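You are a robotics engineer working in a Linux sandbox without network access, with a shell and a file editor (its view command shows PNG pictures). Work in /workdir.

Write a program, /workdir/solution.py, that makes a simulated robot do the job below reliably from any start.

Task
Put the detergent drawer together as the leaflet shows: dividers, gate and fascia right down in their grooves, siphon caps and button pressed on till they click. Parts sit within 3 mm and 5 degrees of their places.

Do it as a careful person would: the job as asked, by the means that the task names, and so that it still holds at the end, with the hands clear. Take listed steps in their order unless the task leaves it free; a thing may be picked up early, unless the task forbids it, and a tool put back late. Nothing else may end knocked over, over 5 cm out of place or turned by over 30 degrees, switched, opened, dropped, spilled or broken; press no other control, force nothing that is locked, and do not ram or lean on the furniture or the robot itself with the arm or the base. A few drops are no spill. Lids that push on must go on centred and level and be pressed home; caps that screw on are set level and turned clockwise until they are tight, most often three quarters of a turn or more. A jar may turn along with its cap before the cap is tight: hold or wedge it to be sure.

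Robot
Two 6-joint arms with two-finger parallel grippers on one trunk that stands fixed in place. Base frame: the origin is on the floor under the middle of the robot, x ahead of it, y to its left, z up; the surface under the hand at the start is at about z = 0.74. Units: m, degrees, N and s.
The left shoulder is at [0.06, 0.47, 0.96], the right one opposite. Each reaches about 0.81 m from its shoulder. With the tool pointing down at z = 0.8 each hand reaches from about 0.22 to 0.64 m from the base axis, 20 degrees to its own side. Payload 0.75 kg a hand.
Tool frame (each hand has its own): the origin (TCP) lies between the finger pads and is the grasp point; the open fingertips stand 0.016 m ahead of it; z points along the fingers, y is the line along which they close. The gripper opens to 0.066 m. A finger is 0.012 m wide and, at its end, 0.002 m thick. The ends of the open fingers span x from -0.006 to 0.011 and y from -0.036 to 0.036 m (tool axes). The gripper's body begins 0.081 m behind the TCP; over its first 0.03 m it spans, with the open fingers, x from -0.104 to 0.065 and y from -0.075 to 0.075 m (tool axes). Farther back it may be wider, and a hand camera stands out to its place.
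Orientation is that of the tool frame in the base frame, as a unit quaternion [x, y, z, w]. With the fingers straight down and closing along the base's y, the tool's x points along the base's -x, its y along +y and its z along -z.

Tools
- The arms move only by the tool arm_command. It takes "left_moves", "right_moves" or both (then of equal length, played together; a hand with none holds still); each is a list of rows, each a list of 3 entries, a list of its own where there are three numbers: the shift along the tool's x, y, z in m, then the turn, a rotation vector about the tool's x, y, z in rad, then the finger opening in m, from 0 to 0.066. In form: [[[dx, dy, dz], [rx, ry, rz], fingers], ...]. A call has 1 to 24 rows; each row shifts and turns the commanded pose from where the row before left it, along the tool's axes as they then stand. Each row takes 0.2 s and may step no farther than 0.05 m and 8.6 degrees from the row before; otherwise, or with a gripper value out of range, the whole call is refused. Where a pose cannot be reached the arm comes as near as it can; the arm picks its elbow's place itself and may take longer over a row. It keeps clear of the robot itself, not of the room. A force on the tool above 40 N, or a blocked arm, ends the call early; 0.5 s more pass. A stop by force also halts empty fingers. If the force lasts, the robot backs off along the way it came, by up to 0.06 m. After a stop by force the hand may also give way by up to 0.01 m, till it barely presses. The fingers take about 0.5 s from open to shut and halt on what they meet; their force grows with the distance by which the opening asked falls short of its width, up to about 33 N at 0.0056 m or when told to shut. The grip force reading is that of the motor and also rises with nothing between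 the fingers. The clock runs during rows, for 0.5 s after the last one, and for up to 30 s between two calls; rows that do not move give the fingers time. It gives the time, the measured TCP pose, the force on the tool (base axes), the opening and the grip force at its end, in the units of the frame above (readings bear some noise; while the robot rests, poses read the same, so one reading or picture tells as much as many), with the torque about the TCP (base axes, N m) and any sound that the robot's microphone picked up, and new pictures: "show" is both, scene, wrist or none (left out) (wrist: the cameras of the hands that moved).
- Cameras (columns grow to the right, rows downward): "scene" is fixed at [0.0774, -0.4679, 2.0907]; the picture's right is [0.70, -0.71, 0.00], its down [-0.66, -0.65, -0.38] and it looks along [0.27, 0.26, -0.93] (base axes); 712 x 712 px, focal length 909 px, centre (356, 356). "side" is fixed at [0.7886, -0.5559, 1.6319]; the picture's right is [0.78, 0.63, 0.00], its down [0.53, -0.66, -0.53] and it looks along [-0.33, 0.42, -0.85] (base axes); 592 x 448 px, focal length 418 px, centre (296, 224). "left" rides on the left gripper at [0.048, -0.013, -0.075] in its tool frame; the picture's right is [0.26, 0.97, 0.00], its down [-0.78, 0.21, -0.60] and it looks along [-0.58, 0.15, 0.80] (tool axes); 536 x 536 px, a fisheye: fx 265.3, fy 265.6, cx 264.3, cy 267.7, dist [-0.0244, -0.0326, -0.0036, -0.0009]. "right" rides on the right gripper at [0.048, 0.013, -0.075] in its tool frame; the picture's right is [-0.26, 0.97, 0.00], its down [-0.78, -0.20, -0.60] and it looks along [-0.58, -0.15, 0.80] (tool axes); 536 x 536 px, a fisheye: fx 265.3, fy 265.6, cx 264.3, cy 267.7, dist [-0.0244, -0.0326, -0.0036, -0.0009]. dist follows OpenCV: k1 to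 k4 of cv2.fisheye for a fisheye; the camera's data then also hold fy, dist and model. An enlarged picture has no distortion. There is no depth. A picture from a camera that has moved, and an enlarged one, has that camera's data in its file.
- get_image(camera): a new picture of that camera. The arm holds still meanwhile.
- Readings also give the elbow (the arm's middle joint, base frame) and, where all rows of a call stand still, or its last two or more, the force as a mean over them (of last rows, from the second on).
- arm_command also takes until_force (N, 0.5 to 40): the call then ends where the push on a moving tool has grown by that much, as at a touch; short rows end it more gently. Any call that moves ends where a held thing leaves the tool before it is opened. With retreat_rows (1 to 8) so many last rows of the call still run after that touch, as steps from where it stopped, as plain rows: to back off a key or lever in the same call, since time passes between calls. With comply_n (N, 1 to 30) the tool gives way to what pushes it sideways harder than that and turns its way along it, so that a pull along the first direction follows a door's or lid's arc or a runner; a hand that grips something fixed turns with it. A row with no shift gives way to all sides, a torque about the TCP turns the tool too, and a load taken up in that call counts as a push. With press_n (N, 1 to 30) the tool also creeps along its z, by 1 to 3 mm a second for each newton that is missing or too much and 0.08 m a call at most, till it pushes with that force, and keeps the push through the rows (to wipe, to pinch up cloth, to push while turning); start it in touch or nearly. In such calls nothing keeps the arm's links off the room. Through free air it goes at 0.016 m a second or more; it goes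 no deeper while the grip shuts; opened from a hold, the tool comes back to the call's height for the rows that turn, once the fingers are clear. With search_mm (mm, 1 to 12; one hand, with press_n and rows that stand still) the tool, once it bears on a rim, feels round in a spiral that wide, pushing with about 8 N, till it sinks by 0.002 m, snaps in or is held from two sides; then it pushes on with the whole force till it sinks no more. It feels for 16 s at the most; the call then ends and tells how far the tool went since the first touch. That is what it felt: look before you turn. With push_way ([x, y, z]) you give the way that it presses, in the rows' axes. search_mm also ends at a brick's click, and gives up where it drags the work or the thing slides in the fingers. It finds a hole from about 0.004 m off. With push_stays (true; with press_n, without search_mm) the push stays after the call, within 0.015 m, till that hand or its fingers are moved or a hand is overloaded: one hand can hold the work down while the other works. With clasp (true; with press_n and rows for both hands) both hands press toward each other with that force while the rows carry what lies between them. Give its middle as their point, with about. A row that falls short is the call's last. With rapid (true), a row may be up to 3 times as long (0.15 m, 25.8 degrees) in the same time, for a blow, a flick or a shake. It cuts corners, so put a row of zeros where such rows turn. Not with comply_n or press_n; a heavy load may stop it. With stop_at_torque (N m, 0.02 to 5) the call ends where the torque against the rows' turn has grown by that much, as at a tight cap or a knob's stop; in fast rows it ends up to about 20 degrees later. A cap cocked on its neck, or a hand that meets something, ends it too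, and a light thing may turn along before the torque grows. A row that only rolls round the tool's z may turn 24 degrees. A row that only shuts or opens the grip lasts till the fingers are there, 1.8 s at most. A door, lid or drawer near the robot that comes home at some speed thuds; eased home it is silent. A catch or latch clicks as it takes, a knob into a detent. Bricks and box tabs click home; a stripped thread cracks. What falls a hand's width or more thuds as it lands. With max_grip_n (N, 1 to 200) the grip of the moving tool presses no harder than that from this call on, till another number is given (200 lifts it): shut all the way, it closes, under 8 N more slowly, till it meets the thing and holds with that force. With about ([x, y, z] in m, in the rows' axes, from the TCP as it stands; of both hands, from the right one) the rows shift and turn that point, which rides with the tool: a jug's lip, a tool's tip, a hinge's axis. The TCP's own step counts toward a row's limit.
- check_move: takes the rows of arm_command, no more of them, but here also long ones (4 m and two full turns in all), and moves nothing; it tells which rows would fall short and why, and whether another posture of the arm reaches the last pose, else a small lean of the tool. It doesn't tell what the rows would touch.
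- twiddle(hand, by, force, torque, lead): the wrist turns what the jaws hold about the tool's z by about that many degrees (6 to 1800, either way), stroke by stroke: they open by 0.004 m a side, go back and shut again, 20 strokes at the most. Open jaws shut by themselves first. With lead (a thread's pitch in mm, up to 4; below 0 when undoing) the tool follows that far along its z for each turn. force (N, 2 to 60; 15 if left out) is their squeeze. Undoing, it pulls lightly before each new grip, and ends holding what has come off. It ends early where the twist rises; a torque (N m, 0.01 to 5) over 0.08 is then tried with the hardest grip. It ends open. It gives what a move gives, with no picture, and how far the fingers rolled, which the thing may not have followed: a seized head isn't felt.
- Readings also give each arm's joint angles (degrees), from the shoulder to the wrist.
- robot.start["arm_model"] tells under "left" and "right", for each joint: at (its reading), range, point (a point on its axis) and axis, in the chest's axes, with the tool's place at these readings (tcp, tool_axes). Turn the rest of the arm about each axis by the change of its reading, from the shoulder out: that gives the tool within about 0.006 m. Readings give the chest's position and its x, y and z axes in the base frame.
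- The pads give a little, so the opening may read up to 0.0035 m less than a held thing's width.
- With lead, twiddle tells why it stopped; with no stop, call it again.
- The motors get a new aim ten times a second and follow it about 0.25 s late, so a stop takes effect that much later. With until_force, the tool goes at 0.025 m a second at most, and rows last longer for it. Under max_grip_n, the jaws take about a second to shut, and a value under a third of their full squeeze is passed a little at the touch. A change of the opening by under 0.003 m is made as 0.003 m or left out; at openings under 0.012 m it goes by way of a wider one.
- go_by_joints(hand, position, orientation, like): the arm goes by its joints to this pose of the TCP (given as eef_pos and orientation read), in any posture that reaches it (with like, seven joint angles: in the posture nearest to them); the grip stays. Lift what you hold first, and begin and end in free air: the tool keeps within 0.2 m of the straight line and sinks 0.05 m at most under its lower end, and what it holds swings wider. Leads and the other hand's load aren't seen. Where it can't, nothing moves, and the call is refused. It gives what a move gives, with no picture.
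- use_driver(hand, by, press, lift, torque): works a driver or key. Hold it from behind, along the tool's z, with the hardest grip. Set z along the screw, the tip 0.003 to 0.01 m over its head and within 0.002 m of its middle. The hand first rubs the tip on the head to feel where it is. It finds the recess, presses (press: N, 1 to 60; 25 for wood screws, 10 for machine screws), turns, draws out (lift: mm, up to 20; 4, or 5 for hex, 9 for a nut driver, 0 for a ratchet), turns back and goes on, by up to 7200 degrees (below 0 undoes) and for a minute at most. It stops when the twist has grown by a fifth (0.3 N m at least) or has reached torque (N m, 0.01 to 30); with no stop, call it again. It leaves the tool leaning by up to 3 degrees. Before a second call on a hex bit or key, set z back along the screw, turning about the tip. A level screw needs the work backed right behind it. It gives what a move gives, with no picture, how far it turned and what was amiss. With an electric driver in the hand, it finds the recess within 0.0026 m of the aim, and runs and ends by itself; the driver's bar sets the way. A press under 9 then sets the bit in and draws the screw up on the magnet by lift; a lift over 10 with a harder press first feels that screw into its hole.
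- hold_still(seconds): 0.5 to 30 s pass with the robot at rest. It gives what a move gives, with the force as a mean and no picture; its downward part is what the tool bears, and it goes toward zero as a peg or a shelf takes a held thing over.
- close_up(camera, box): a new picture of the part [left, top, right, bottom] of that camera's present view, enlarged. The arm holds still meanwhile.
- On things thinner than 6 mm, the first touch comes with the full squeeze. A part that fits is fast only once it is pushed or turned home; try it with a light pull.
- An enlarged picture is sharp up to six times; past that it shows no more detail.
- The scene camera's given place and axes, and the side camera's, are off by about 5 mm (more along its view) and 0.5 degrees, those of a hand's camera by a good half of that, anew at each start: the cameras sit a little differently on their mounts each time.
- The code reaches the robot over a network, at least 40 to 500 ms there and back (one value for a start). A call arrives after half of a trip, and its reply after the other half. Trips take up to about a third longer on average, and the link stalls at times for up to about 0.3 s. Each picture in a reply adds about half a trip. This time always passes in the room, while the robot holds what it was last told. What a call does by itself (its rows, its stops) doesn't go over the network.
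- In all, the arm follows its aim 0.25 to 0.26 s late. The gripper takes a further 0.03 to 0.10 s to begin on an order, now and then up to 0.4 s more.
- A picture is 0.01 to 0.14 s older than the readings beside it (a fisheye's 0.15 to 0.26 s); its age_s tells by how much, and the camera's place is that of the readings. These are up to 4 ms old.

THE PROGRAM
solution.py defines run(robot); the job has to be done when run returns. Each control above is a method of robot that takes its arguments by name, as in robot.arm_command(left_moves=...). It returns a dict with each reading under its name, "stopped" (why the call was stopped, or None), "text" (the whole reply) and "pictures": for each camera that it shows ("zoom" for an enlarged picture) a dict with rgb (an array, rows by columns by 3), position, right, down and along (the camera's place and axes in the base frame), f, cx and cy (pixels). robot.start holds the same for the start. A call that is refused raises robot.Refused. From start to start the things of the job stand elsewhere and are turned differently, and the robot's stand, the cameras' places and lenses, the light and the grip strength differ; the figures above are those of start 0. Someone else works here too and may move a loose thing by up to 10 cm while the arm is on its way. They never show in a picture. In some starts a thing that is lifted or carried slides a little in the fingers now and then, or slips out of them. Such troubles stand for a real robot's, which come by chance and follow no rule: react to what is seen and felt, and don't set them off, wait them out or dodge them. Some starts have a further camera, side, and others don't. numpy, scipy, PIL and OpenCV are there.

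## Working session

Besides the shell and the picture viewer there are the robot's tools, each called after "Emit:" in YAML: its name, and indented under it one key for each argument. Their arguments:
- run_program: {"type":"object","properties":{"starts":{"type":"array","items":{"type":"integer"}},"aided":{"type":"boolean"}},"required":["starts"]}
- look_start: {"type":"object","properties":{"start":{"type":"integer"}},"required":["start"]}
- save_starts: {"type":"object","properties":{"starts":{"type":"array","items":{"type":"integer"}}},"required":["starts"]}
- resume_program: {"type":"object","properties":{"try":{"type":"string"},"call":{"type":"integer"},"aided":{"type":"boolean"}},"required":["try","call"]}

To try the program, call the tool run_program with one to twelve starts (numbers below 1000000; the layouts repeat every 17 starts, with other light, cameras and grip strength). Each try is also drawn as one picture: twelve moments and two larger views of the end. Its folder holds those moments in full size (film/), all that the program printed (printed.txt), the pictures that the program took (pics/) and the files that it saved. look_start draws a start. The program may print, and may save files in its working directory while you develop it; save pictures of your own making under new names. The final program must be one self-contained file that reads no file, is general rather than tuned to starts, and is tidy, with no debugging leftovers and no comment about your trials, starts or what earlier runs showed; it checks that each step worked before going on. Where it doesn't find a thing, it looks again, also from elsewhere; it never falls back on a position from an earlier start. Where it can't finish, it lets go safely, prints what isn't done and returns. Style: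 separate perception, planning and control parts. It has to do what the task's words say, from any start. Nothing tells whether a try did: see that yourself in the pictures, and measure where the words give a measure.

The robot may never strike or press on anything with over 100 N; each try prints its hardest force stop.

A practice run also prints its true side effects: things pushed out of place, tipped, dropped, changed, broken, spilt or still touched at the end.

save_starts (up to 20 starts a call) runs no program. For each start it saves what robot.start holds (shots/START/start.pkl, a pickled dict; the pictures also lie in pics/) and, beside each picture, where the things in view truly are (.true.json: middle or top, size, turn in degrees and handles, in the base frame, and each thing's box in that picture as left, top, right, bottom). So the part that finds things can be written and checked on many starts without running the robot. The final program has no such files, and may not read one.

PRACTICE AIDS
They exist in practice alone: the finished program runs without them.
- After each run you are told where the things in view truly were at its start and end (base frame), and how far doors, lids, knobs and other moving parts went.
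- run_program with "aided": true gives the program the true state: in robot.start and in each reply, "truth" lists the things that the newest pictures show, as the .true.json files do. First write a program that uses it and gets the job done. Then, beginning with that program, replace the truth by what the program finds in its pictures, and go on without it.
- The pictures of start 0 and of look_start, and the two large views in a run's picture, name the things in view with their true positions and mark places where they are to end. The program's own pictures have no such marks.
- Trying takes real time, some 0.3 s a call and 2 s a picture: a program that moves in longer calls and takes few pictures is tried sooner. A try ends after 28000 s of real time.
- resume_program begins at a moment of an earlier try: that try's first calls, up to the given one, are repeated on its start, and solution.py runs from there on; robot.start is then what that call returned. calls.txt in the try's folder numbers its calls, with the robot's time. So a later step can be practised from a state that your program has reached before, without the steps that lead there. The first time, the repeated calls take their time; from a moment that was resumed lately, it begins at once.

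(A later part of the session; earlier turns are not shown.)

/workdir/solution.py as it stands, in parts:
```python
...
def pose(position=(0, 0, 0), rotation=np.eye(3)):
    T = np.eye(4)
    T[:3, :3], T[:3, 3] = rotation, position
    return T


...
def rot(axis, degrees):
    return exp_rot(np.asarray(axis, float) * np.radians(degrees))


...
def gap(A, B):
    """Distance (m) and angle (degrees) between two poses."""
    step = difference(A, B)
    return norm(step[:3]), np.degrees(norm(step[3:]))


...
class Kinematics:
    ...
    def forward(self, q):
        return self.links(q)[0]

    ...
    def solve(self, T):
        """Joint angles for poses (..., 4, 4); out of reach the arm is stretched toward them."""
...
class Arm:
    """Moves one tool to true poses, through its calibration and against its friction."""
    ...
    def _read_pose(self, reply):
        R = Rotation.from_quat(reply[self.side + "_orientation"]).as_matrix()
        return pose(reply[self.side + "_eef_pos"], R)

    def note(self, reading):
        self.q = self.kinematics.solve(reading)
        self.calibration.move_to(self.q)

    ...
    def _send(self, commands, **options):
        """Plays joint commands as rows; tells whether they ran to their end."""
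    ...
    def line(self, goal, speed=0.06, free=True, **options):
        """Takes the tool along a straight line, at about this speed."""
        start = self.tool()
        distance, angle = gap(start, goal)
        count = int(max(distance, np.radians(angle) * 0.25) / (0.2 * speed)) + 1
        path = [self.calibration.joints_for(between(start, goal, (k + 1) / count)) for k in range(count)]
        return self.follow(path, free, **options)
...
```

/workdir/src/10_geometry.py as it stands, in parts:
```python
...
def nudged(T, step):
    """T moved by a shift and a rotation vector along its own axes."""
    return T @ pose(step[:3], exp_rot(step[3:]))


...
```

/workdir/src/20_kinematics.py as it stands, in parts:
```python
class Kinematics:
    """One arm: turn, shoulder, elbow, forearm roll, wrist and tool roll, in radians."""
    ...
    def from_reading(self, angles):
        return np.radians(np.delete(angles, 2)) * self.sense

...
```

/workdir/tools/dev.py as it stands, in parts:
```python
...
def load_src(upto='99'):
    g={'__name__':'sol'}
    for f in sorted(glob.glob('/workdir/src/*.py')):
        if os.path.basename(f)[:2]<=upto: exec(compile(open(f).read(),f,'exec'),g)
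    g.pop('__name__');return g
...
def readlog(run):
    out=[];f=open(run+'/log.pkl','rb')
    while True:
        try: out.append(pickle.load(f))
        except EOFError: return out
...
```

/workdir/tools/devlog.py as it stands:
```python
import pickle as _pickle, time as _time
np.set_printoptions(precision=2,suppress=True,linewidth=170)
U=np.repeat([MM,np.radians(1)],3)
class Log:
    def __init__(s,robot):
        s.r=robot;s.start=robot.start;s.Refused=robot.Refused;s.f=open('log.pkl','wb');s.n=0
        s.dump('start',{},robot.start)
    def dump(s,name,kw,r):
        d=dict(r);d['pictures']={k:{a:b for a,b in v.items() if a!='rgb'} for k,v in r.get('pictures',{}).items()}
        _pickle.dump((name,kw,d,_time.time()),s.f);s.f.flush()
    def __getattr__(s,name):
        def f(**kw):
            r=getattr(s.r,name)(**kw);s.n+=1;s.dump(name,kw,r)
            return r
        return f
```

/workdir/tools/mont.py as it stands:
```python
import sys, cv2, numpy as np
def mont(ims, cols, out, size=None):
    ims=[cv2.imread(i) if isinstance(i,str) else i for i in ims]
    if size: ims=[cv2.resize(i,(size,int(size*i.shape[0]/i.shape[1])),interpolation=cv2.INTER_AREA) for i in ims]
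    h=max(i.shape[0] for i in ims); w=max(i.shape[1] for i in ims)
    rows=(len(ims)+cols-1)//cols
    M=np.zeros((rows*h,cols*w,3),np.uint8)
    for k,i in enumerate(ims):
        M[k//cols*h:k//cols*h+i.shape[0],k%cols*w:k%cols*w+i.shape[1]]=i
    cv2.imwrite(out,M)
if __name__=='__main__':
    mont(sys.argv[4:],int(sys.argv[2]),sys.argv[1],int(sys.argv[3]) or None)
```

View /workdir/start0/pics/000_scene.png

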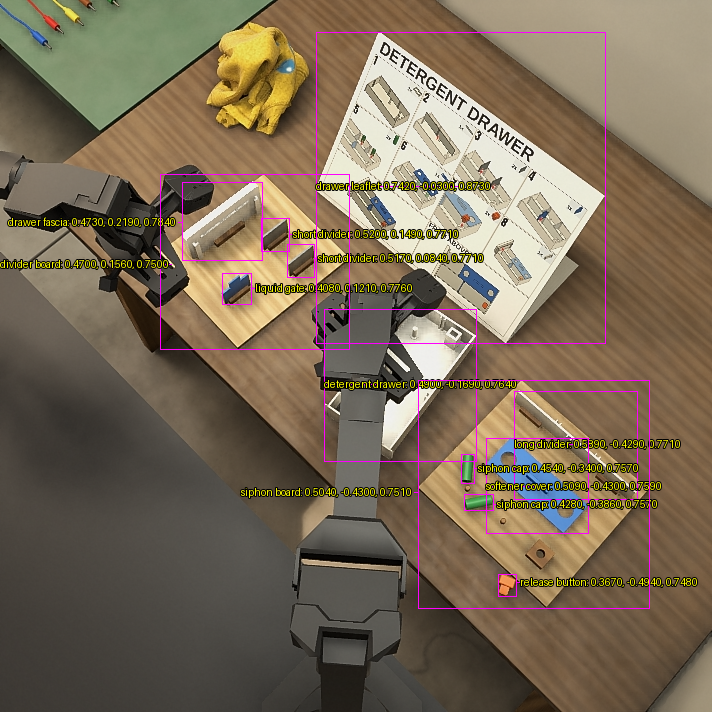

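```bash
cd /workdir && python3 -c "
import json
d=json.load(open('shots/0/pics/000_scene.true.json'))
for x in d if isinstance(d,list) else d.items(): print(x)
"; ls shots/0/pics; cat runs/008_start3/printed.txt | head -60; ls runs/008_start3
```

```text
('time_s', 0.0)
('things', [{'name': 'detergent drawer', 'centre': [0.49, -0.169, 0.764], 'size': [0.23, 0.126, 0.048], 'yaw': 8.0, 'tilt': 0, 'foot_top_z': [0.74, 0.788], 'box': [324, 309, 476, 461]}, {'name': 'long divider', 'centre': [0.589, -0.429, 0.771], 'size': [0.223, 0.011, 0.044], 'yaw': -89.0, 'tilt': 0, 'foot_top_z': [0.749, 0.793], 'box': [514, 391, 637, 499]}, {'name': 'short divider', 'centre': [0.52, 0.149, 0.771], 'size': [0.003, 0.053, 0.044], 'yaw': -93.0, 'tilt': 0, 'foot_top_z': [0.749, 0.793], 'box': [261, 218, 289, 251]}, {'name': 'short divider', 'centre': [0.517, 0.084, 0.771], 'size': [0.003, 0.053, 0.044], 'yaw': -93.0, 'tilt': 0, 'foot_top_z': [0.749, 0.793], 'box': [287, 244, 314, 277]}, {'name': 'liquid gate', 'centre': [0.408, 0.121, 0.776], 'size': [0.003, 0.053, 0.054], 'yaw': -93.0, 'tilt': 0, 'foot_top_z': [0.749, 0.803], 'box': [222, 273, 251, 304]}, {'name': 'softener cover', 'centre': [0.509, -0.43, 0.759], 'size': [0.15, 0.058, 0.021], 'yaw': -89.0, 'tilt': 0, 'foot_top_z': [0.749, 0.77], 'box': [486, 438, 588, 533]}, {'name': 'drawer fascia', 'centre': [0.473, 0.219, 0.784], 'size': [0.019, 0.15, 0.07], 'yaw': -93.0, 'tilt': 0, 'foot_top_z': [0.749, 0.819], 'box': [182, 182, 262, 260]}, {'name': 'siphon cap', 'centre': [0.454, -0.34, 0.757], 'size': [0.016, 0.016, 0.04], 'yaw': 35.0, 'tilt': 90, 'foot_top_z': [0.749, 0.765], 'box': [461, 454, 474, 483]}, {'name': 'siphon cap', 'centre': [0.428, -0.386, 0.757], 'size': [0.016, 0.016, 0.04], 'yaw': -33.0, 'tilt': 90, 'foot_top_z': [0.749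, 0.765], 'box': [464, 494, 493, 510]}, {'name': 'release button', 'centre': [0.367, -0.494, 0.748], 'size': [0.016, 0.022, 0.026], 'yaw': -157.0, 'tilt': 90, 'foot_top_z': [0.74, 0.756], 'box': [498, 574, 516, 596]}, {'name': 'divider board', 'centre': [0.47, 0.156, 0.75], 'size': [0.22, 0.24, 0.02], 'yaw': -93.0, 'tilt': 0, 'foot_top_z': [0.74, 0.76], 'box': [160, 174, 349, 349]}, {'name': 'siphon board', 'centre': [0.504, -0.43, 0.751], 'size': [0.25, 0.24, 0.022], 'yaw': -89.0, 'tilt': 0, 'foot_top_z': [0.74, 0.762], 'box': [418, 380, 649, 608]}, {'name': 'drawer leaflet', 'centre': [0.742, -0.03, 0.873], 'size': [0.42, 0.193, 0.265], 'yaw': -88.0, 'tilt': 0, 'foot_top_z': [0.74, 1.005], 'box': [316, 32, 605, 343]}])
000_left.json
000_left.png
000_left.true.json
000_right.json
000_right.png
000_right.true.json
000_scene.json
000_scene.png
000_scene.true.json
000_side.json
000_side.png
000_side.true.json
3 4.7/0.52 3.3/0.15 0.4/0.36 0.5/0.27 [-0.09 -0.07  0.79  0.07 -0.37 -0.38] [0.1  0.74 0.46 0.24 0.14 0.18]
3 1.7/0.25 1.1/0.19 1.9/0.34 1.5/0.21 [ 0.12 -0.12  0.31  0.1  -0.19  0.29] 
0.7 1.2/0.22 1.0/0.17 0.9/0.25 1.5/0.23 [0.   0.02 0.1  0.07 0.09 0.02] 
0.7 1.1/0.13 1.0/0.07 0.3/0.24 1.2/0.23 [ 0.    0.05 -0.27  0.19  0.25 -0.11] 
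10 0.9/0.40 0.9/0.19 2.3/0.51 1.2/0.24 [-0.04  0.1  -0.    0.06 -0.07 -0.46] 
0.7 0.7/0.27 1.0/0.32 0.5/0.21 0.6/0.30 [-0.05 -0.12  0.05  0.25 -0.02 -0.03] [0.14 0.79 0.46 0.1  0.   0.12]
3 1.6/0.36 1.4/0.21 0.9/0.27 0.2/0.25 [ 0.05  0.27 -0.31 -0.17 -0.    0.49] 
3 1.0/0.38 1.5/0.15 1.5/0.07 0.2/0.20 [-0.01  0.03 -0.3   0.09  0.45 -0.44] 
0.7 1.2/0.26 0.8/0.17 0.1/0.17 0.5/0.09 [ 0.07  0.04 -0.11 -0.03 -0.11  0.25] 
0.7 0.7/0.34 1.1/0.21 2.0/0.54 2.6/0.27 [-0.02 -0.16  0.21  0.19 -0.33 -0.02] 
10 1.8/0.24 1.7/0.11 0.6/0.22 1.3/0.21 [-0.01 -0.25  0.23  0.12  0.21 -0.21] [0.13 0.82 0.47 0.07 0.07 0.11]
0.7 2.1/0.39 2.2/0.24 0.9/0.13 0.7/0.10 [ 0.01  0.06 -0.32 -0.24  0.07  0.42] 
3 0.9/0.23 2.2/0.18 0.9/0.28 0.5/0.21 [ 0.06 -0.13  0.06 -0.05  0.04  0.31] 
3 1.9/0.03 0.8/0.03 0.8/0.14 0.9/0.14 [ 0.22  0.06 -0.15 -0.04  0.09  0.24] 
0.7 1.2/0.10 0.7/0.14 3.0/0.60 1.4/0.27 [-0.06 -0.13  0.24 -0.08 -0.06 -0.03] 
0.7 1.4/0.27 2.7/0.18 0.6/0.33 1.1/0.14 [-0.02  0.22 -0.18 -0.25  0.08  0.  ] [0.1  0.81 0.4  0.01 0.07 0.04]
10 1.9/0.39 1.4/0.41 1.7/0.43 0.5/0.32 [-0.19 -0.14  0.34 -0.14 -0.45  0.22] 
0.7 1.3/0.20 1.5/0.12 2.0/0.10 1.3/0.10 [ 0.11  0.03  0.16 -0.03 -0.24 -0.04] 
3 3.0/0.31 1.1/0.17 1.4/0.10 0.5/0.11 [-0.24 -0.27  0.55  0.25 -0.08 -0.49] 
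3 2.0/0.29 1.6/0.12 0.9/0.09 1.3/0.17 [ 0.1  -0.18  0.25 -0.03  0.23  0.19] 
0.7 1.0/0.22 1.3/0.13 0.4/0.15 1.3/0.31 [-0.01 -0.06 -0.01 -0.16 -0.1   0.1 ] [0.11 0.82 0.4  0.01 0.1  0.04]
0.7 1.6/0.21 0.7/0.18 0.3/0.26 0.9/0.33 [-0.12  0.04 -0.21  0.14 -0.04 -0.23] 
10 2.2/0.25 0.8/0.31 0.8/0.33 0.4/0.34 [ 0.24  0.38 -0.4  -0.29  0.16  0.31] 
0.7 0.9/0.25 1.4/0.41 1.7/0.18 0.6/0.09 [-0.12 -0.2   0.39  0.09 -0.37 -0.29] 
3 1.1/0.19 1.3/0.19 1.2/0.18 1.2/0.08 [-0.07  0.12 -0.23  0.18 -0.03 -0.22] 
3 0.7/0.26 1.5/0.09 0.3/0.15 0.5/0.11 [-0.1   0.08 -0.06  0.1   0.03  0.09] [0.11 0.82 0.39 0.04 0.09 0.06]
calls.txt
film
film.png
log.pkl
pics
printed.txt
solution.py
```

```bash
cd /workdir && cat > exp/e6.py <<'EOF'
DOWN=np.diag([-1.,1,-1])
def run(robot):
    robot=Log(robot);A=Arm(robot,'right');K=A.kinematics
    T0=pose((0.42,-0.12,0.86),rot(Z,10)@rot(Y,-15)@DOWN)
    A.line(T0,0.15);q0=K.solve(T0);D=np.radians
    def rd(r): A.note(A._read_pose(r));return np.degrees(A.q-q0)
    # creep
    s=np.array([1,1,-1,1,1,1.])
    for sg in (1,-1):
        A._send([q0-sg*s*D(3)]*3+[q0-sg*s*D(2),q0-sg*s*D(1),q0])
        print('creep',sg,np.degrees(A.q-q0))
        for t in (0.5,1,2,4,8,16): print('   ',t,rd(robot.hold_still(seconds=t)))
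    # staircase
    out=[]
    for k in list(range(1,41))+list(range(39,-21,-1)):
        A._send([q0+s*D(0.04*k)]*2)
    rng=np.random.default_rng(0)
    for i in range(5):
        g=q0+D(rng.normal(size=6)*1.5);d=np.zeros(6);o=[]
        for k in range(5):
            c=g+d
            A._send([c-s*D(2.5)]*2+[c-s*D(1.6),c-s*D(0.8),c,c,c])
            d-=A.q-g;o.append(gap(K.forward(A.q),K.forward(g)))
        print(' '.join(f'{a*1000:.1f}/{b:.2f}' for a,b in o),np.degrees(d))
EOF
cat src/*.py tools/devlog.py exp/e6.py > solution.py
```

```text
(no output)
```

Emit:
run_program:
  starts: [3]

```text
start 3: the program ran to its end; ended at 255 s after 140 calls; force stops 0; side effects: none; picture: runs/009_start3/film.png
truly, at the start (base frame, m): detergent drawer middle [0.459, -0.142, 0.764], turned 178.0 degrees; long divider middle [0.556, -0.439, 0.771], turned -91.0 degrees; short divider middle [0.535, 0.117, 0.771], turned -90.0 degrees; short divider middle [0.535, 0.052, 0.771], turned -90.0 degrees; liquid gate middle [0.425, 0.084, 0.776], turned -90.0 degrees; softener cover middle [0.476, -0.437, 0.759], turned -91.0 degrees; drawer fascia middle [0.556, 0.274, 0.775], turned 97.0 degrees; siphon cap middle [0.356, -0.342, 0.757], turned -94.0 degrees; siphon cap middle [0.366, -0.424, 0.757], turned -126.0 degrees; release button middle [0.445, -0.557, 0.757], turned -63.0 degrees; divider board middle [0.485, 0.122, 0.75], turned -90.0 degrees; siphon board middle [0.471, -0.437, 0.751], turned -91.0 degrees; drawer leaflet middle [0.734, -0.198, 0.873], turned -90.0 degrees
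truly, at the end (base frame, m): detergent drawer middle [0.459, -0.142, 0.764], turned 178.0 degrees; long divider middle [0.556, -0.439, 0.771], turned -91.0 degrees; short divider middle [0.535, 0.117, 0.771], turned -90.0 degrees; short divider middle [0.535, 0.052, 0.771], turned -90.0 degrees; liquid gate middle [0.425, 0.084, 0.776], turned -90.0 degrees; softener cover middle [0.476, -0.437, 0.759], turned -91.0 degrees; drawer fascia middle [0.556, 0.274, 0.775], turned 97.0 degrees; siphon cap middle [0.356, -0.342, 0.757], turned -94.0 degrees; siphon cap middle [0.366, -0.424, 0.757], turned -126.0 degrees; release button middle [0.445, -0.557, 0.757], turned -63.0 degrees; divider board middle [0.485, 0.122, 0.75], turned -90.0 degrees; drawer leaflet middle [0.734, -0.198, 0.873], turned -90.0 degrees; siphon board middle [0.471, -0.437, 0.751], turned -91.0 degrees
creep 1 [-0.08 -0.39  0.34 -0.18  0.06 -0.29]
    0.5 [-0.06 -0.35  0.25 -0.18  0.11 -0.29]
    1 [-0.03 -0.36  0.24 -0.29  0.05 -0.19]
    2 [-0.07 -0.31  0.13 -0.16  0.01 -0.41]
    4 [-0.06 -0.25  0.   -0.15  0.08 -0.42]
    8 [-0.04 -0.22 -0.04 -0.16  0.1  -0.4 ]
    16 [-0.03 -0.11 -0.06 -0.06  0.08 -0.43]
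creep -1 [ 0.03  1.56 -1.19  0.1   0.57  0.01]
    0.5 [-0.02  1.45 -1.    0.21  0.38 -0.19]
    1 [-0.03  1.4  -0.94  0.21  0.38 -0.2 ]
    2 [-0.03  1.39 -1.    0.22  0.44 -0.22]
    4 [-0.01  1.31 -1.03  0.12  0.63 -0.18]
    8 [-0.03  1.11 -0.87  0.12  0.51 -0.19]
    16 [-0.06  0.82 -0.69  0.11  0.28 -0.21]
3.5/0.51 3.2/0.48 2.5/0.44 1.6/0.45 1.5/0.20 [ 0.23  0.06 -0.    0.2   0.05  0.36]
1.8/0.30 1.5/0.29 1.6/0.26 1.8/0.24 1.4/0.52 [ 0.01  0.45 -0.57  0.35  0.26  0.05]
3.9/0.16 2.3/0.22 2.9/0.46 1.6/0.41 1.0/0.14 [ 0.06  0.56 -0.17 -0.06 -0.37  0.4 ]
3.1/0.25 1.0/0.18 1.3/0.50 0.6/0.28 0.6/0.15 [ 0.23  0.47 -0.43  0.08  0.1   0.65]
4.1/0.13 1.4/0.21 2.3/0.10 2.5/0.07 2.0/0.22 [ 0.14  0.61 -0.44  0.19 -0.18  0.42]
```

```bash
cd /workdir && cat > exp/stair.py <<'EOF'
import sys;sys.path.insert(0,'tools')
from dev import *
globals().update(load_src('69'))
log=readlog('runs/009_start3');st=log[0][2]
K=Kinematics(st['arm_model']['right'],np.array(st['chest position']))
def rp(r): return pose(r['right_eef_pos'],Rotation.from_quat(r['right_orientation']).as_matrix())
cmd=K.forward(K.solve(rp(st)))
DOWN=np.diag([-1.,1,-1]);q0=K.solve(pose((0.42,-0.12,0.86),rot(Z,10)@rot(Y,-15)@DOWN))
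for i,(n,kw,r,t) in enumerate(log[1:]):
    if n=='arm_command':
        for row in kw['right_moves']: cmd=nudged(cmd,np.r_[row[0],row[1]])
    if i<9 or 14<i<70 or i>115 and i<126:
        print(i,n[:4],'%.1f'%r['time'],np.degrees(K.solve(cmd)-q0).round(2)[:2],np.degrees(K.solve(rp(r))-q0).round(2),(K.from_reading(r['right_joint angles'])*180/np.pi-np.degrees(q0)).round(1),r['right_elbow'],r['right_eef_pos'])
EOF
python3 exp/stair.py
```

```text
0 arm_ 2.3 [-0.   -0.35] [ 0.04  0.41 -0.85 -0.08  0.4   0.06] [-0.   0.4 -0.8 -0.   0.3 -0.1] [0.1928, -0.324, 1.1941] [0.422, -0.1179, 0.8607]
1 arm_ 4.3 [-0. -0.] [-0.08 -0.39  0.34 -0.18  0.06 -0.29] [-0.1 -0.4  0.4 -0.1  0.  -0.5] [0.1909, -0.3259, 1.196] [0.4199, -0.1219, 0.8617]
2 hold 5.5 [-0. -0.] [-0.06 -0.35  0.25 -0.18  0.11 -0.29] [-0.1 -0.4  0.3 -0.1  0.  -0.5] [0.1909, -0.3259, 1.196] [0.42, -0.1216, 0.8618]
3 hold 7.3 [-0. -0.] [-0.03 -0.36  0.24 -0.29  0.05 -0.19] [-0.1 -0.4  0.3 -0.1  0.  -0.5] [0.1909, -0.3259, 1.196] [0.4202, -0.1214, 0.862]
4 hold 10.1 [-0. -0.] [-0.07 -0.31  0.13 -0.16  0.01 -0.41] [-0.1 -0.3  0.2 -0.1  0.  -0.5] [0.1909, -0.3259, 1.196] [0.4206, -0.1209, 0.8621]
5 hold 14.9 [-0. -0.] [-0.06 -0.25  0.   -0.15  0.08 -0.42] [-0.1 -0.3  0.1 -0.1  0.1 -0.5] [0.1909, -0.3259, 1.196] [0.4208, -0.1205, 0.8622]
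6 hold 23.6 [-0. -0.] [-0.04 -0.22 -0.04 -0.16  0.1  -0.4 ] [-0.  -0.2 -0.1 -0.   0.1 -0.5] [0.1909, -0.3259, 1.196] [0.4208, -0.1203, 0.8622]
7 hold 40.4 [-0. -0.] [-0.03 -0.11 -0.06 -0.06  0.08 -0.43] [-0.  -0.1 -0.1 -0.   0.2 -0.4] [0.1908, -0.3251, 1.195] [0.4205, -0.1201, 0.8613]
8 arm_ 42.4 [-0.  0.] [ 0.03  1.56 -1.19  0.1   0.57  0.01] [-0.   1.6 -1.3  0.3  0.6 -0.3] [0.1961, -0.32, 1.1889] [0.4213, -0.1182, 0.8522]
15 arm_ 79.9 [0.04 0.04] [-0.07  0.8  -0.67  0.12  0.29 -0.22] [-0.1  0.8 -0.7  0.2  0.4 -0.3] [0.194, -0.3219, 1.1921] [0.4213, -0.1192, 0.8563]
16 arm_ 81.0 [0.08 0.08] [-0.06  0.82 -0.69  0.12  0.3  -0.21] [-0.1  0.8 -0.7  0.2  0.4 -0.3] [0.194, -0.3219, 1.1921] [0.4213, -0.1191, 0.8563]
17 arm_ 82.2 [0.12 0.12] [-0.03  0.8  -0.68  0.11  0.31 -0.18] [-0.   0.8 -0.7  0.2  0.4 -0.3] [0.194, -0.3219, 1.1921] [0.4211, -0.119, 0.8564]
18 arm_ 83.4 [0.16 0.16] [-0.02  0.77 -0.64  0.11  0.3  -0.16] [-0.   0.8 -0.7  0.2  0.4 -0.3] [0.194, -0.3219, 1.1921] [0.4209, -0.119, 0.8564]
19 arm_ 84.6 [0.2 0.2] [ 0.14  0.69 -0.33  0.02  0.1   0.2 ] [ 0.2  0.8 -0.5  0.1  0.3  0.1] [0.193, -0.3219, 1.1921] [0.4194, -0.1189, 0.8556]
20 arm_ 85.8 [0.24 0.24] [ 0.22  0.73 -0.41 -0.1   0.26  0.45] [ 0.2  0.8 -0.5 -0.   0.3  0.2] [0.193, -0.3219, 1.1921] [0.4191, -0.1187, 0.8557]
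21 arm_ 87.0 [0.28 0.28] [ 0.42  0.74 -0.45 -0.13  0.32  0.53] [ 0.4  0.8 -0.4 -0.   0.3  0.4] [0.193, -0.3219, 1.1921] [0.418, -0.1175, 0.8558]
22 arm_ 88.2 [0.32 0.32] [ 0.42  0.74 -0.45 -0.13  0.32  0.53] [ 0.4  0.8 -0.4 -0.   0.3  0.4] [0.193, -0.3219, 1.1921] [0.418, -0.1175, 0.8558]
23 arm_ 89.4 [0.36 0.36] [ 0.4   0.72 -0.39  0.49  0.26  0.3 ] [ 0.4  0.7 -0.4  0.6  0.3  0.1] [0.193, -0.3219, 1.1921] [0.4167, -0.1167, 0.8554]
24 arm_ 90.6 [0.4 0.4] [ 0.4   0.72 -0.39  0.49  0.26  0.3 ] [ 0.4  0.7 -0.4  0.6  0.3  0.1] [0.193, -0.3219, 1.1921] [0.4167, -0.1167, 0.8554]
25 arm_ 91.8 [0.44 0.44] [ 0.4   0.72 -0.39  0.49  0.26  0.3 ] [ 0.4  0.7 -0.4  0.6  0.3  0.1] [0.193, -0.3219, 1.1921] [0.4167, -0.1167, 0.8554]
26 arm_ 92.9 [0.48 0.48] [ 0.4   0.7  -0.35  0.48  0.24  0.31] [ 0.4  0.7 -0.4  0.6  0.3  0.1] [0.193, -0.3219, 1.1921] [0.4166, -0.1168, 0.8554]
27 arm_ 94.2 [0.52 0.52] [ 0.41  0.68 -0.34  0.48  0.25  0.32] [ 0.4  0.7 -0.4  0.6  0.3  0.1] [0.1919, -0.322, 1.1919] [0.4165, -0.1168, 0.8555]
28 arm_ 95.4 [0.56 0.56] [ 0.52  0.71 -0.42  0.47  0.31  0.43] [ 0.5  0.7 -0.4  0.6  0.3  0.2] [0.1919, -0.322, 1.1919] [0.416, -0.116, 0.8556]
29 arm_ 96.6 [0.6 0.6] [ 0.54  0.72 -0.43  0.47  0.83  0.74] [ 0.5  0.7 -0.4  0.6  0.8  0.6] [0.1919, -0.322, 1.1919] [0.4149, -0.1173, 0.8553]
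30 arm_ 97.8 [0.64 0.64] [ 0.56  0.67 -0.37  0.44  0.67  0.91] [ 0.5  0.7 -0.5  0.6  0.8  0.7] [0.1921, -0.321, 1.192] [0.415, -0.117, 0.8555]
31 arm_ 99.0 [0.68 0.68] [ 0.56  0.69 -0.44  0.44  0.72  0.9 ] [ 0.5  0.7 -0.5  0.6  0.8  0.7] [0.1921, -0.321, 1.192] [0.4151, -0.1168, 0.8557]
32 arm_ 100.2 [0.72 0.72] [ 0.79  0.73 -0.58  0.41  0.86  1.13] [ 0.8  0.7 -0.6  0.6  0.8  0.9] [0.1921, -0.321, 1.192] [0.414, -0.1153, 0.856]
33 arm_ 101.3 [0.76 0.76] [ 0.73  0.74 -0.65  0.64  0.89  0.93] [ 0.8  0.7 -0.6  0.6  0.8  0.9] [0.1921, -0.321, 1.192] [0.4141, -0.1151, 0.8561]
34 arm_ 102.5 [0.8 0.8] [ 0.87  0.76 -0.73  0.62  0.97  1.07] [ 0.9  0.7 -0.6  0.6  0.8  1.1] [0.191, -0.321, 1.192] [0.4134, -0.1142, 0.8563]
35 arm_ 103.8 [0.84 0.84] [ 0.91  0.73 -0.67  0.49  0.88  1.19] [ 0.9  0.7 -0.7  0.6  0.8  1.2] [0.191, -0.321, 1.192] [0.4134, -0.1141, 0.8564]
36 arm_ 105.0 [0.88 0.88] [ 0.96  0.74 -0.68  0.59  0.96  1.19] [ 1.   0.8 -0.7  0.6  0.9  1.2] [0.1909, -0.3198, 1.192] [0.4127, -0.1138, 0.8563]
37 arm_ 106.2 [0.92 0.92] [ 1.05  0.76 -0.74  0.58  1.02  1.27] [ 1.1  0.8 -0.7  0.6  1.   1.3] [0.1909, -0.3198, 1.192] [0.4123, -0.1132, 0.8564]
38 arm_ 107.3 [0.96 0.96] [ 1.05  0.78 -0.78  0.58  1.03  1.27] [ 1.1  0.8 -0.8  0.6  1.   1.3] [0.1909, -0.3198, 1.192] [0.4124, -0.1131, 0.8564]
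39 arm_ 108.5 [1. 1.] [ 1.17  0.78 -0.82  0.56  1.09  1.39] [ 1.2  0.8 -0.8  0.6  1.   1.4] [0.1909, -0.3198, 1.192] [0.4117, -0.1124, 0.8566]
40 arm_ 109.7 [1.04 1.04] [ 1.27  0.74 -0.73  0.5   0.91  1.66] [ 1.3  0.8 -0.8  0.6  1.   1.5] [0.1901, -0.3202, 1.1919] [0.4113, -0.1117, 0.8566]
41 arm_ 110.9 [1.08 1.08] [ 1.28  0.75 -0.76  0.5   0.94  1.66] [ 1.3  0.8 -0.8  0.6  1.   1.5] [0.19, -0.3189, 1.1922] [0.4113, -0.1116, 0.8567]
42 arm_ 112.2 [1.12 1.12] [ 1.28  0.78 -0.83  0.51  0.96  1.66] [ 1.3  0.8 -0.9  0.6  1.   1.6] [0.1909, -0.3189, 1.1919] [0.4114, -0.1114, 0.8567]
43 arm_ 113.4 [1.16 1.16] [ 1.28  1.01 -1.16  0.79  1.55  1.57] [ 1.3  1.  -1.2  0.8  1.6  1.5] [0.191, -0.3191, 1.1909] [0.4107, -0.1115, 0.856]
44 arm_ 114.6 [1.2 1.2] [ 1.29  1.04 -1.23  0.79  1.59  1.56] [ 1.3  1.  -1.3  0.8  1.6  1.5] [0.191, -0.3191, 1.1909] [0.4108, -0.1113, 0.8561]
45 arm_ 115.8 [1.24 1.24] [ 1.27  1.01 -1.2   0.89  1.5   1.5 ] [ 1.3  1.1 -1.3  0.9  1.6  1.5] [0.191, -0.3191, 1.1909] [0.4108, -0.1111, 0.8562]
46 arm_ 117.0 [1.28 1.28] [ 1.31  1.03 -1.28  0.89  1.57  1.53] [ 1.4  1.1 -1.3  0.9  1.6  1.5] [0.191, -0.3191, 1.1909] [0.4107, -0.1107, 0.8564]
47 arm_ 118.2 [1.32 1.32] [ 1.42  1.05 -1.34  0.88  1.62  1.53] [ 1.5  1.1 -1.4  0.9  1.7  1.5] [0.1911, -0.3179, 1.191] [0.4101, -0.1099, 0.8565]
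48 arm_ 119.3 [1.36 1.36] [ 1.51  1.08 -1.4   0.87  1.67  1.61] [ 1.6  1.1 -1.4  0.9  1.7  1.6] [0.1911, -0.3179, 1.191] [0.4097, -0.1093, 0.8566]
49 arm_ 120.6 [1.4 1.4] [ 1.52  1.1  -1.48  0.87  1.71  1.61] [ 1.6  1.1 -1.5  0.9  1.7  1.6] [0.1911, -0.3179, 1.191] [0.4098, -0.1091, 0.8567]
50 arm_ 121.8 [1.44 1.44] [ 1.64  1.16 -1.56  0.85  1.76  1.74] [ 1.7  1.1 -1.5  0.9  1.7  1.7] [0.19, -0.3181, 1.1909] [0.4092, -0.1082, 0.8566]
51 arm_ 123.1 [1.48 1.48] [ 1.67  1.17 -1.62  1.55  2.05  1.82] [ 1.7  1.2 -1.6  1.6  1.9  1.7] [0.19, -0.317, 1.1911] [0.4072, -0.1075, 0.8564]
52 arm_ 124.2 [1.52 1.52] [ 1.66  1.14 -1.57  1.53  1.84  1.72] [ 1.7  1.2 -1.6  1.6  1.8  1.7] [0.19, -0.317, 1.1911] [0.4075, -0.1072, 0.8565]
53 arm_ 125.4 [1.56 1.56] [ 1.67  1.16 -1.58  1.53  1.84  1.73] [ 1.7  1.2 -1.6  1.6  1.8  1.7] [0.19, -0.317, 1.1911] [0.4075, -0.1071, 0.8564]
54 arm_ 126.6 [1.6 1.6] [ 1.66  1.19 -1.6   1.52  1.84  1.85] [ 1.7  1.2 -1.6  1.5  1.8  1.8] [0.1908, -0.317, 1.1908] [0.4076, -0.1071, 0.8563]
55 arm_ 127.8 [1.56 1.56] [ 1.66  1.21 -1.65  1.52  1.86  1.84] [ 1.7  1.2 -1.7  1.5  1.8  1.8] [0.1908, -0.317, 1.1908] [0.4077, -0.107, 0.8563]
56 arm_ 129.0 [1.52 1.52] [ 1.68  1.23 -1.69  1.52  1.88  1.86] [ 1.7  1.3 -1.7  1.5  1.8  1.8] [0.1908, -0.317, 1.1908] [0.4077, -0.1068, 0.8563]
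57 arm_ 130.2 [1.48 1.48] [ 1.68  1.26 -1.71  1.52  1.88  1.87] [ 1.7  1.3 -1.7  1.5  1.8  1.8] [0.191, -0.317, 1.1899] [0.4077, -0.1067, 0.8562]
58 arm_ 131.4 [1.44 1.44] [ 1.67  1.25 -1.67  1.53  1.84  1.74] [ 1.7  1.3 -1.7  1.5  1.8  1.8] [0.191, -0.317, 1.1899] [0.4077, -0.1068, 0.8561]
59 arm_ 132.6 [1.4 1.4] [ 1.66  1.27 -1.69  1.53  1.83  1.73] [ 1.7  1.3 -1.7  1.5  1.8  1.8] [0.191, -0.317, 1.1899] [0.4078, -0.1068, 0.856]
60 arm_ 133.8 [1.36 1.36] [ 1.69  1.31 -1.74  1.44  1.94  1.8 ] [ 1.7  1.3 -1.7  1.5  1.8  1.8] [0.191, -0.317, 1.1899] [0.4078, -0.1069, 0.8559]
61 arm_ 135.0 [1.32 1.32] [ 1.69  1.32 -1.74  1.43  1.92  1.8 ] [ 1.7  1.3 -1.7  1.5  1.8  1.7] [0.191, -0.317, 1.1899] [0.4078, -0.1069, 0.8558]
62 arm_ 136.2 [1.28 1.28] [ 1.56  1.31 -1.68  1.45  1.85  1.67] [ 1.6  1.3 -1.7  1.5  1.8  1.5] [0.191, -0.317, 1.1899] [0.4085, -0.1077, 0.8556]
63 arm_ 137.4 [1.24 1.24] [ 1.52  1.33 -1.72  1.46  1.86  1.63] [ 1.5  1.3 -1.7  1.5  1.8  1.5] [0.191, -0.317, 1.1899] [0.4088, -0.1078, 0.8556]
64 arm_ 138.7 [1.2 1.2] [ 1.52  1.32 -1.72  1.47  1.88  1.62] [ 1.5  1.3 -1.7  1.5  1.8  1.5] [0.191, -0.317, 1.1899] [0.4088, -0.1078, 0.8557]
65 arm_ 139.8 [1.16 1.16] [ 1.52  1.36 -1.8   0.75  1.89  2.01] [ 1.5  1.3 -1.7  0.8  1.8  1.9] [0.191, -0.317, 1.1899] [0.4106, -0.1087, 0.8561]
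66 arm_ 141.0 [1.12 1.12] [ 1.52  1.34 -1.75  0.75  1.86  2.02] [ 1.5  1.3 -1.7  0.8  1.8  1.9] [0.191, -0.317, 1.1899] [0.4105, -0.1088, 0.856]
67 arm_ 142.2 [1.08 1.08] [ 1.52  1.34 -1.75  0.75  1.86  2.02] [ 1.5  1.3 -1.7  0.8  1.8  1.9] [0.191, -0.317, 1.1899] [0.4105, -0.1088, 0.856]
68 arm_ 143.4 [1.04 1.04] [ 1.52  1.34 -1.72  0.75  1.83  2.01] [ 1.5  1.3 -1.7  0.8  1.8  1.9] [0.191, -0.317, 1.1899] [0.4105, -0.1089, 0.8559]
69 arm_ 144.6 [1. 1.] [ 1.45  1.24 -1.35  0.7   1.03  1.59] [ 1.5  1.3 -1.5  0.8  1.2  1.6] [0.191, -0.317, 1.1899] [0.4113, -0.1086, 0.8553]
116 arm_ 203.1 [0.25 0.34] [ 0.08  0.07  0.36  0.63 -0.87  0.11] [ 0.1  0.1  0.4  0.5 -1.   0.2] [0.191, -0.3239, 1.195] [0.4184, -0.1177, 0.8578]
117 arm_ 205.4 [0.36 0.08] [ 0.12 -0.42  1.34  0.15 -0.65  0.8 ] [ 0.1 -0.4  1.3  0.2 -0.7  0.8] [0.19, -0.3261, 1.1959] [0.4154, -0.1225, 0.8569]
118 arm_ 207.6 [0.43 0.3 ] [ 0.17  0.01  0.77 -0.12 -0.94  0.32] [ 0.2  0.   0.7 -0.  -0.9  0.2] [0.191, -0.3241, 1.1951] [0.418, -0.1198, 0.8565]
119 arm_ 209.8 [0.45 0.09] [ 0.21  0.03  0.84  0.1  -0.92  0.82] [ 0.2  0.   1.   0.2 -1.1  0.7] [0.191, -0.3241, 1.1951] [0.4169, -0.1196, 0.8558]
120 arm_ 212.0 [1.96 1.42] [ 1.88  1.1  -0.72 -2.06 -1.08 -0.15] [ 1.8  1.1 -0.7 -1.9 -1.1 -0.4] [0.1901, -0.317, 1.191] [0.4162, -0.1066, 0.8559]
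121 arm_ 214.2 [2.04 1.74] [ 2.07  1.32 -0.97 -1.8  -0.72  0.33] [ 2.   1.4 -1.1 -1.6 -0.7  0.1] [0.1901, -0.316, 1.1899] [0.4145, -0.1052, 0.855]
122 arm_ 216.4 [1.92 1.84] [ 1.84  1.47 -1.19 -1.88 -1.14 -0.07] [ 1.8  1.5 -1.2 -1.9 -1.1 -0.2] [0.1909, -0.3159, 1.19] [0.4175, -0.1048, 0.8551]
123 arm_ 218.6 [2.04 1.79] [ 1.78  1.34 -0.85 -1.88 -0.99  0.12] [ 1.8  1.4 -0.9 -1.7 -1.  -0.1] [0.1909, -0.3169, 1.1901] [0.4165, -0.1069, 0.8544]
124 arm_ 220.7 [2.21 1.87] [ 2.21  1.42 -0.97 -2.22 -1.    0.04] [ 2.2  1.5 -1.  -2.2 -1.1  0. ] [0.1898, -0.315, 1.1902] [0.4149, -0.1043, 0.8545]
125 arm_ 223.1 [-3.49 -0.33] [-3.67 -0.85 -1.7  -0.92 -0.55 -0.97] [-3.7 -0.8 -1.7 -0.8 -0.6 -1.1] [0.198, -0.336, 1.1979] [0.4526, -0.1361, 0.8777]
```

```bash
cd /workdir && cat >> exp/stair.py <<'EOF'
EOF
cat > exp/stair2.py <<'EOF'
import sys;sys.path.insert(0,'tools')
from dev import *
globals().update(load_src('69'))
log=readlog('runs/009_start3');st=log[0][2]
K=Kinematics(st['arm_model']['right'],np.array(st['chest position']))
def rp(r): return pose(r['right_eef_pos'],Rotation.from_quat(r['right_orientation']).as_matrix())
cmd=K.forward(K.solve(rp(st)))
DOWN=np.diag([-1.,1,-1]);q0=K.solve(pose((0.42,-0.12,0.86),rot(Z,10)@rot(Y,-15)@DOWN))
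C=[];M=[]
for i,(n,kw,r,t) in enumerate(log[1:]):
    if n=='arm_command':
        for row in kw['right_moves']: cmd=nudged(cmd,np.r_[row[0],row[1]])
    if 14<i<115: C.append(np.degrees(K.solve(cmd)-q0));M.append(K.from_reading(r['right_joint angles'])*180/np.pi-np.degrees(q0))
C=np.array(C);M=np.array(M)
im=np.full((620,930,3),255,np.uint8)
for j in range(6):
    o=np.array([j%3*310+150,j//3*310+160])
    cv2.line(im,tuple(o+[-140,140]),tuple(o+[140,-140]),(200,200,200));cv2.circle(im,tuple(o),3,(0,0,0))
    p=(o+np.c_[C[:,j],-M[:,j]]*75).astype(np.int32)
    cv2.polylines(im,[p[:40]],False,(0,0,255));cv2.polylines(im,[p[39:]],False,(255,0,0))
cv2.imwrite('view/a.png',im)
print(log[20][2]['text']);print(log[20][1]);print(log[0][2].keys())
EOF
python3 exp/stair2.py
```

```text
time: 84.6
left_eef_pos: [0.3437, 0.0772, 0.9891]
left_orientation: [0.003, 1.0, 0.007, -0.006]
left_wrist_force: [0.7, -0.4, 0.5]
left_wrist_torque: [-0.01, 0.02, -0.02]
left_width: 0.066
left_grip_force: 0.1
left_joint angles: [54.1, 26.8, 0.0, 65.5, 0.1, 88.8, 53.8]
left_elbow: [0.17, 0.3169, 1.2011]
right_eef_pos: [0.4194, -0.1189, 0.8556]
right_orientation: [-0.086, 0.988, 0.009, 0.127]
right_wrist_force: [2.6, 2.0, -0.9]
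right_wrist_torque: [0.08, -0.02, 0.02]
right_width: 0.066
right_grip_force: 0.0
right_joint angles: [48.0, 29.4, 0.0, 89.1, -11.8, 50.8, 44.6]
right_elbow: [0.193, -0.3219, 1.1921]
right joints allow a turn about the tool's z of: [130.0, -220.0]
chest position: [0.0001, -0.0, 0.9598]
chest axes: [[1.0, 0.0, 0.0], [0.0, 1.0, 0.0], [0.0, 0.0, 1.0]]
{'right_moves': [[[0.00027768928550531147, 0.0003682849998591087, 0.00011499630644518088], [-7.105986037433982e-05, 0.0008765290517929435, 0.0004658911032167026], 0.066], [[1.1102230246251565e-16, 0.0, 0.0], [0.0, 0.0, 0.0], 0.066]]}
dict_keys(['stopped', 'text', 'time', 'left_eef_pos', 'left_orientation', 'left_wrist_force', 'left_wrist_torque', 'left_width', 'left_grip_force', 'left_joint angles', 'left_elbow', 'right_eef_pos', 'right_orientation', 'right_wrist_force', 'right_wrist_torque', 'right_width', 'right_grip_force', 'right_joint angles', 'right_elbow', 'chest position', 'chest axes', 'pictures', 'arm_model'])
```

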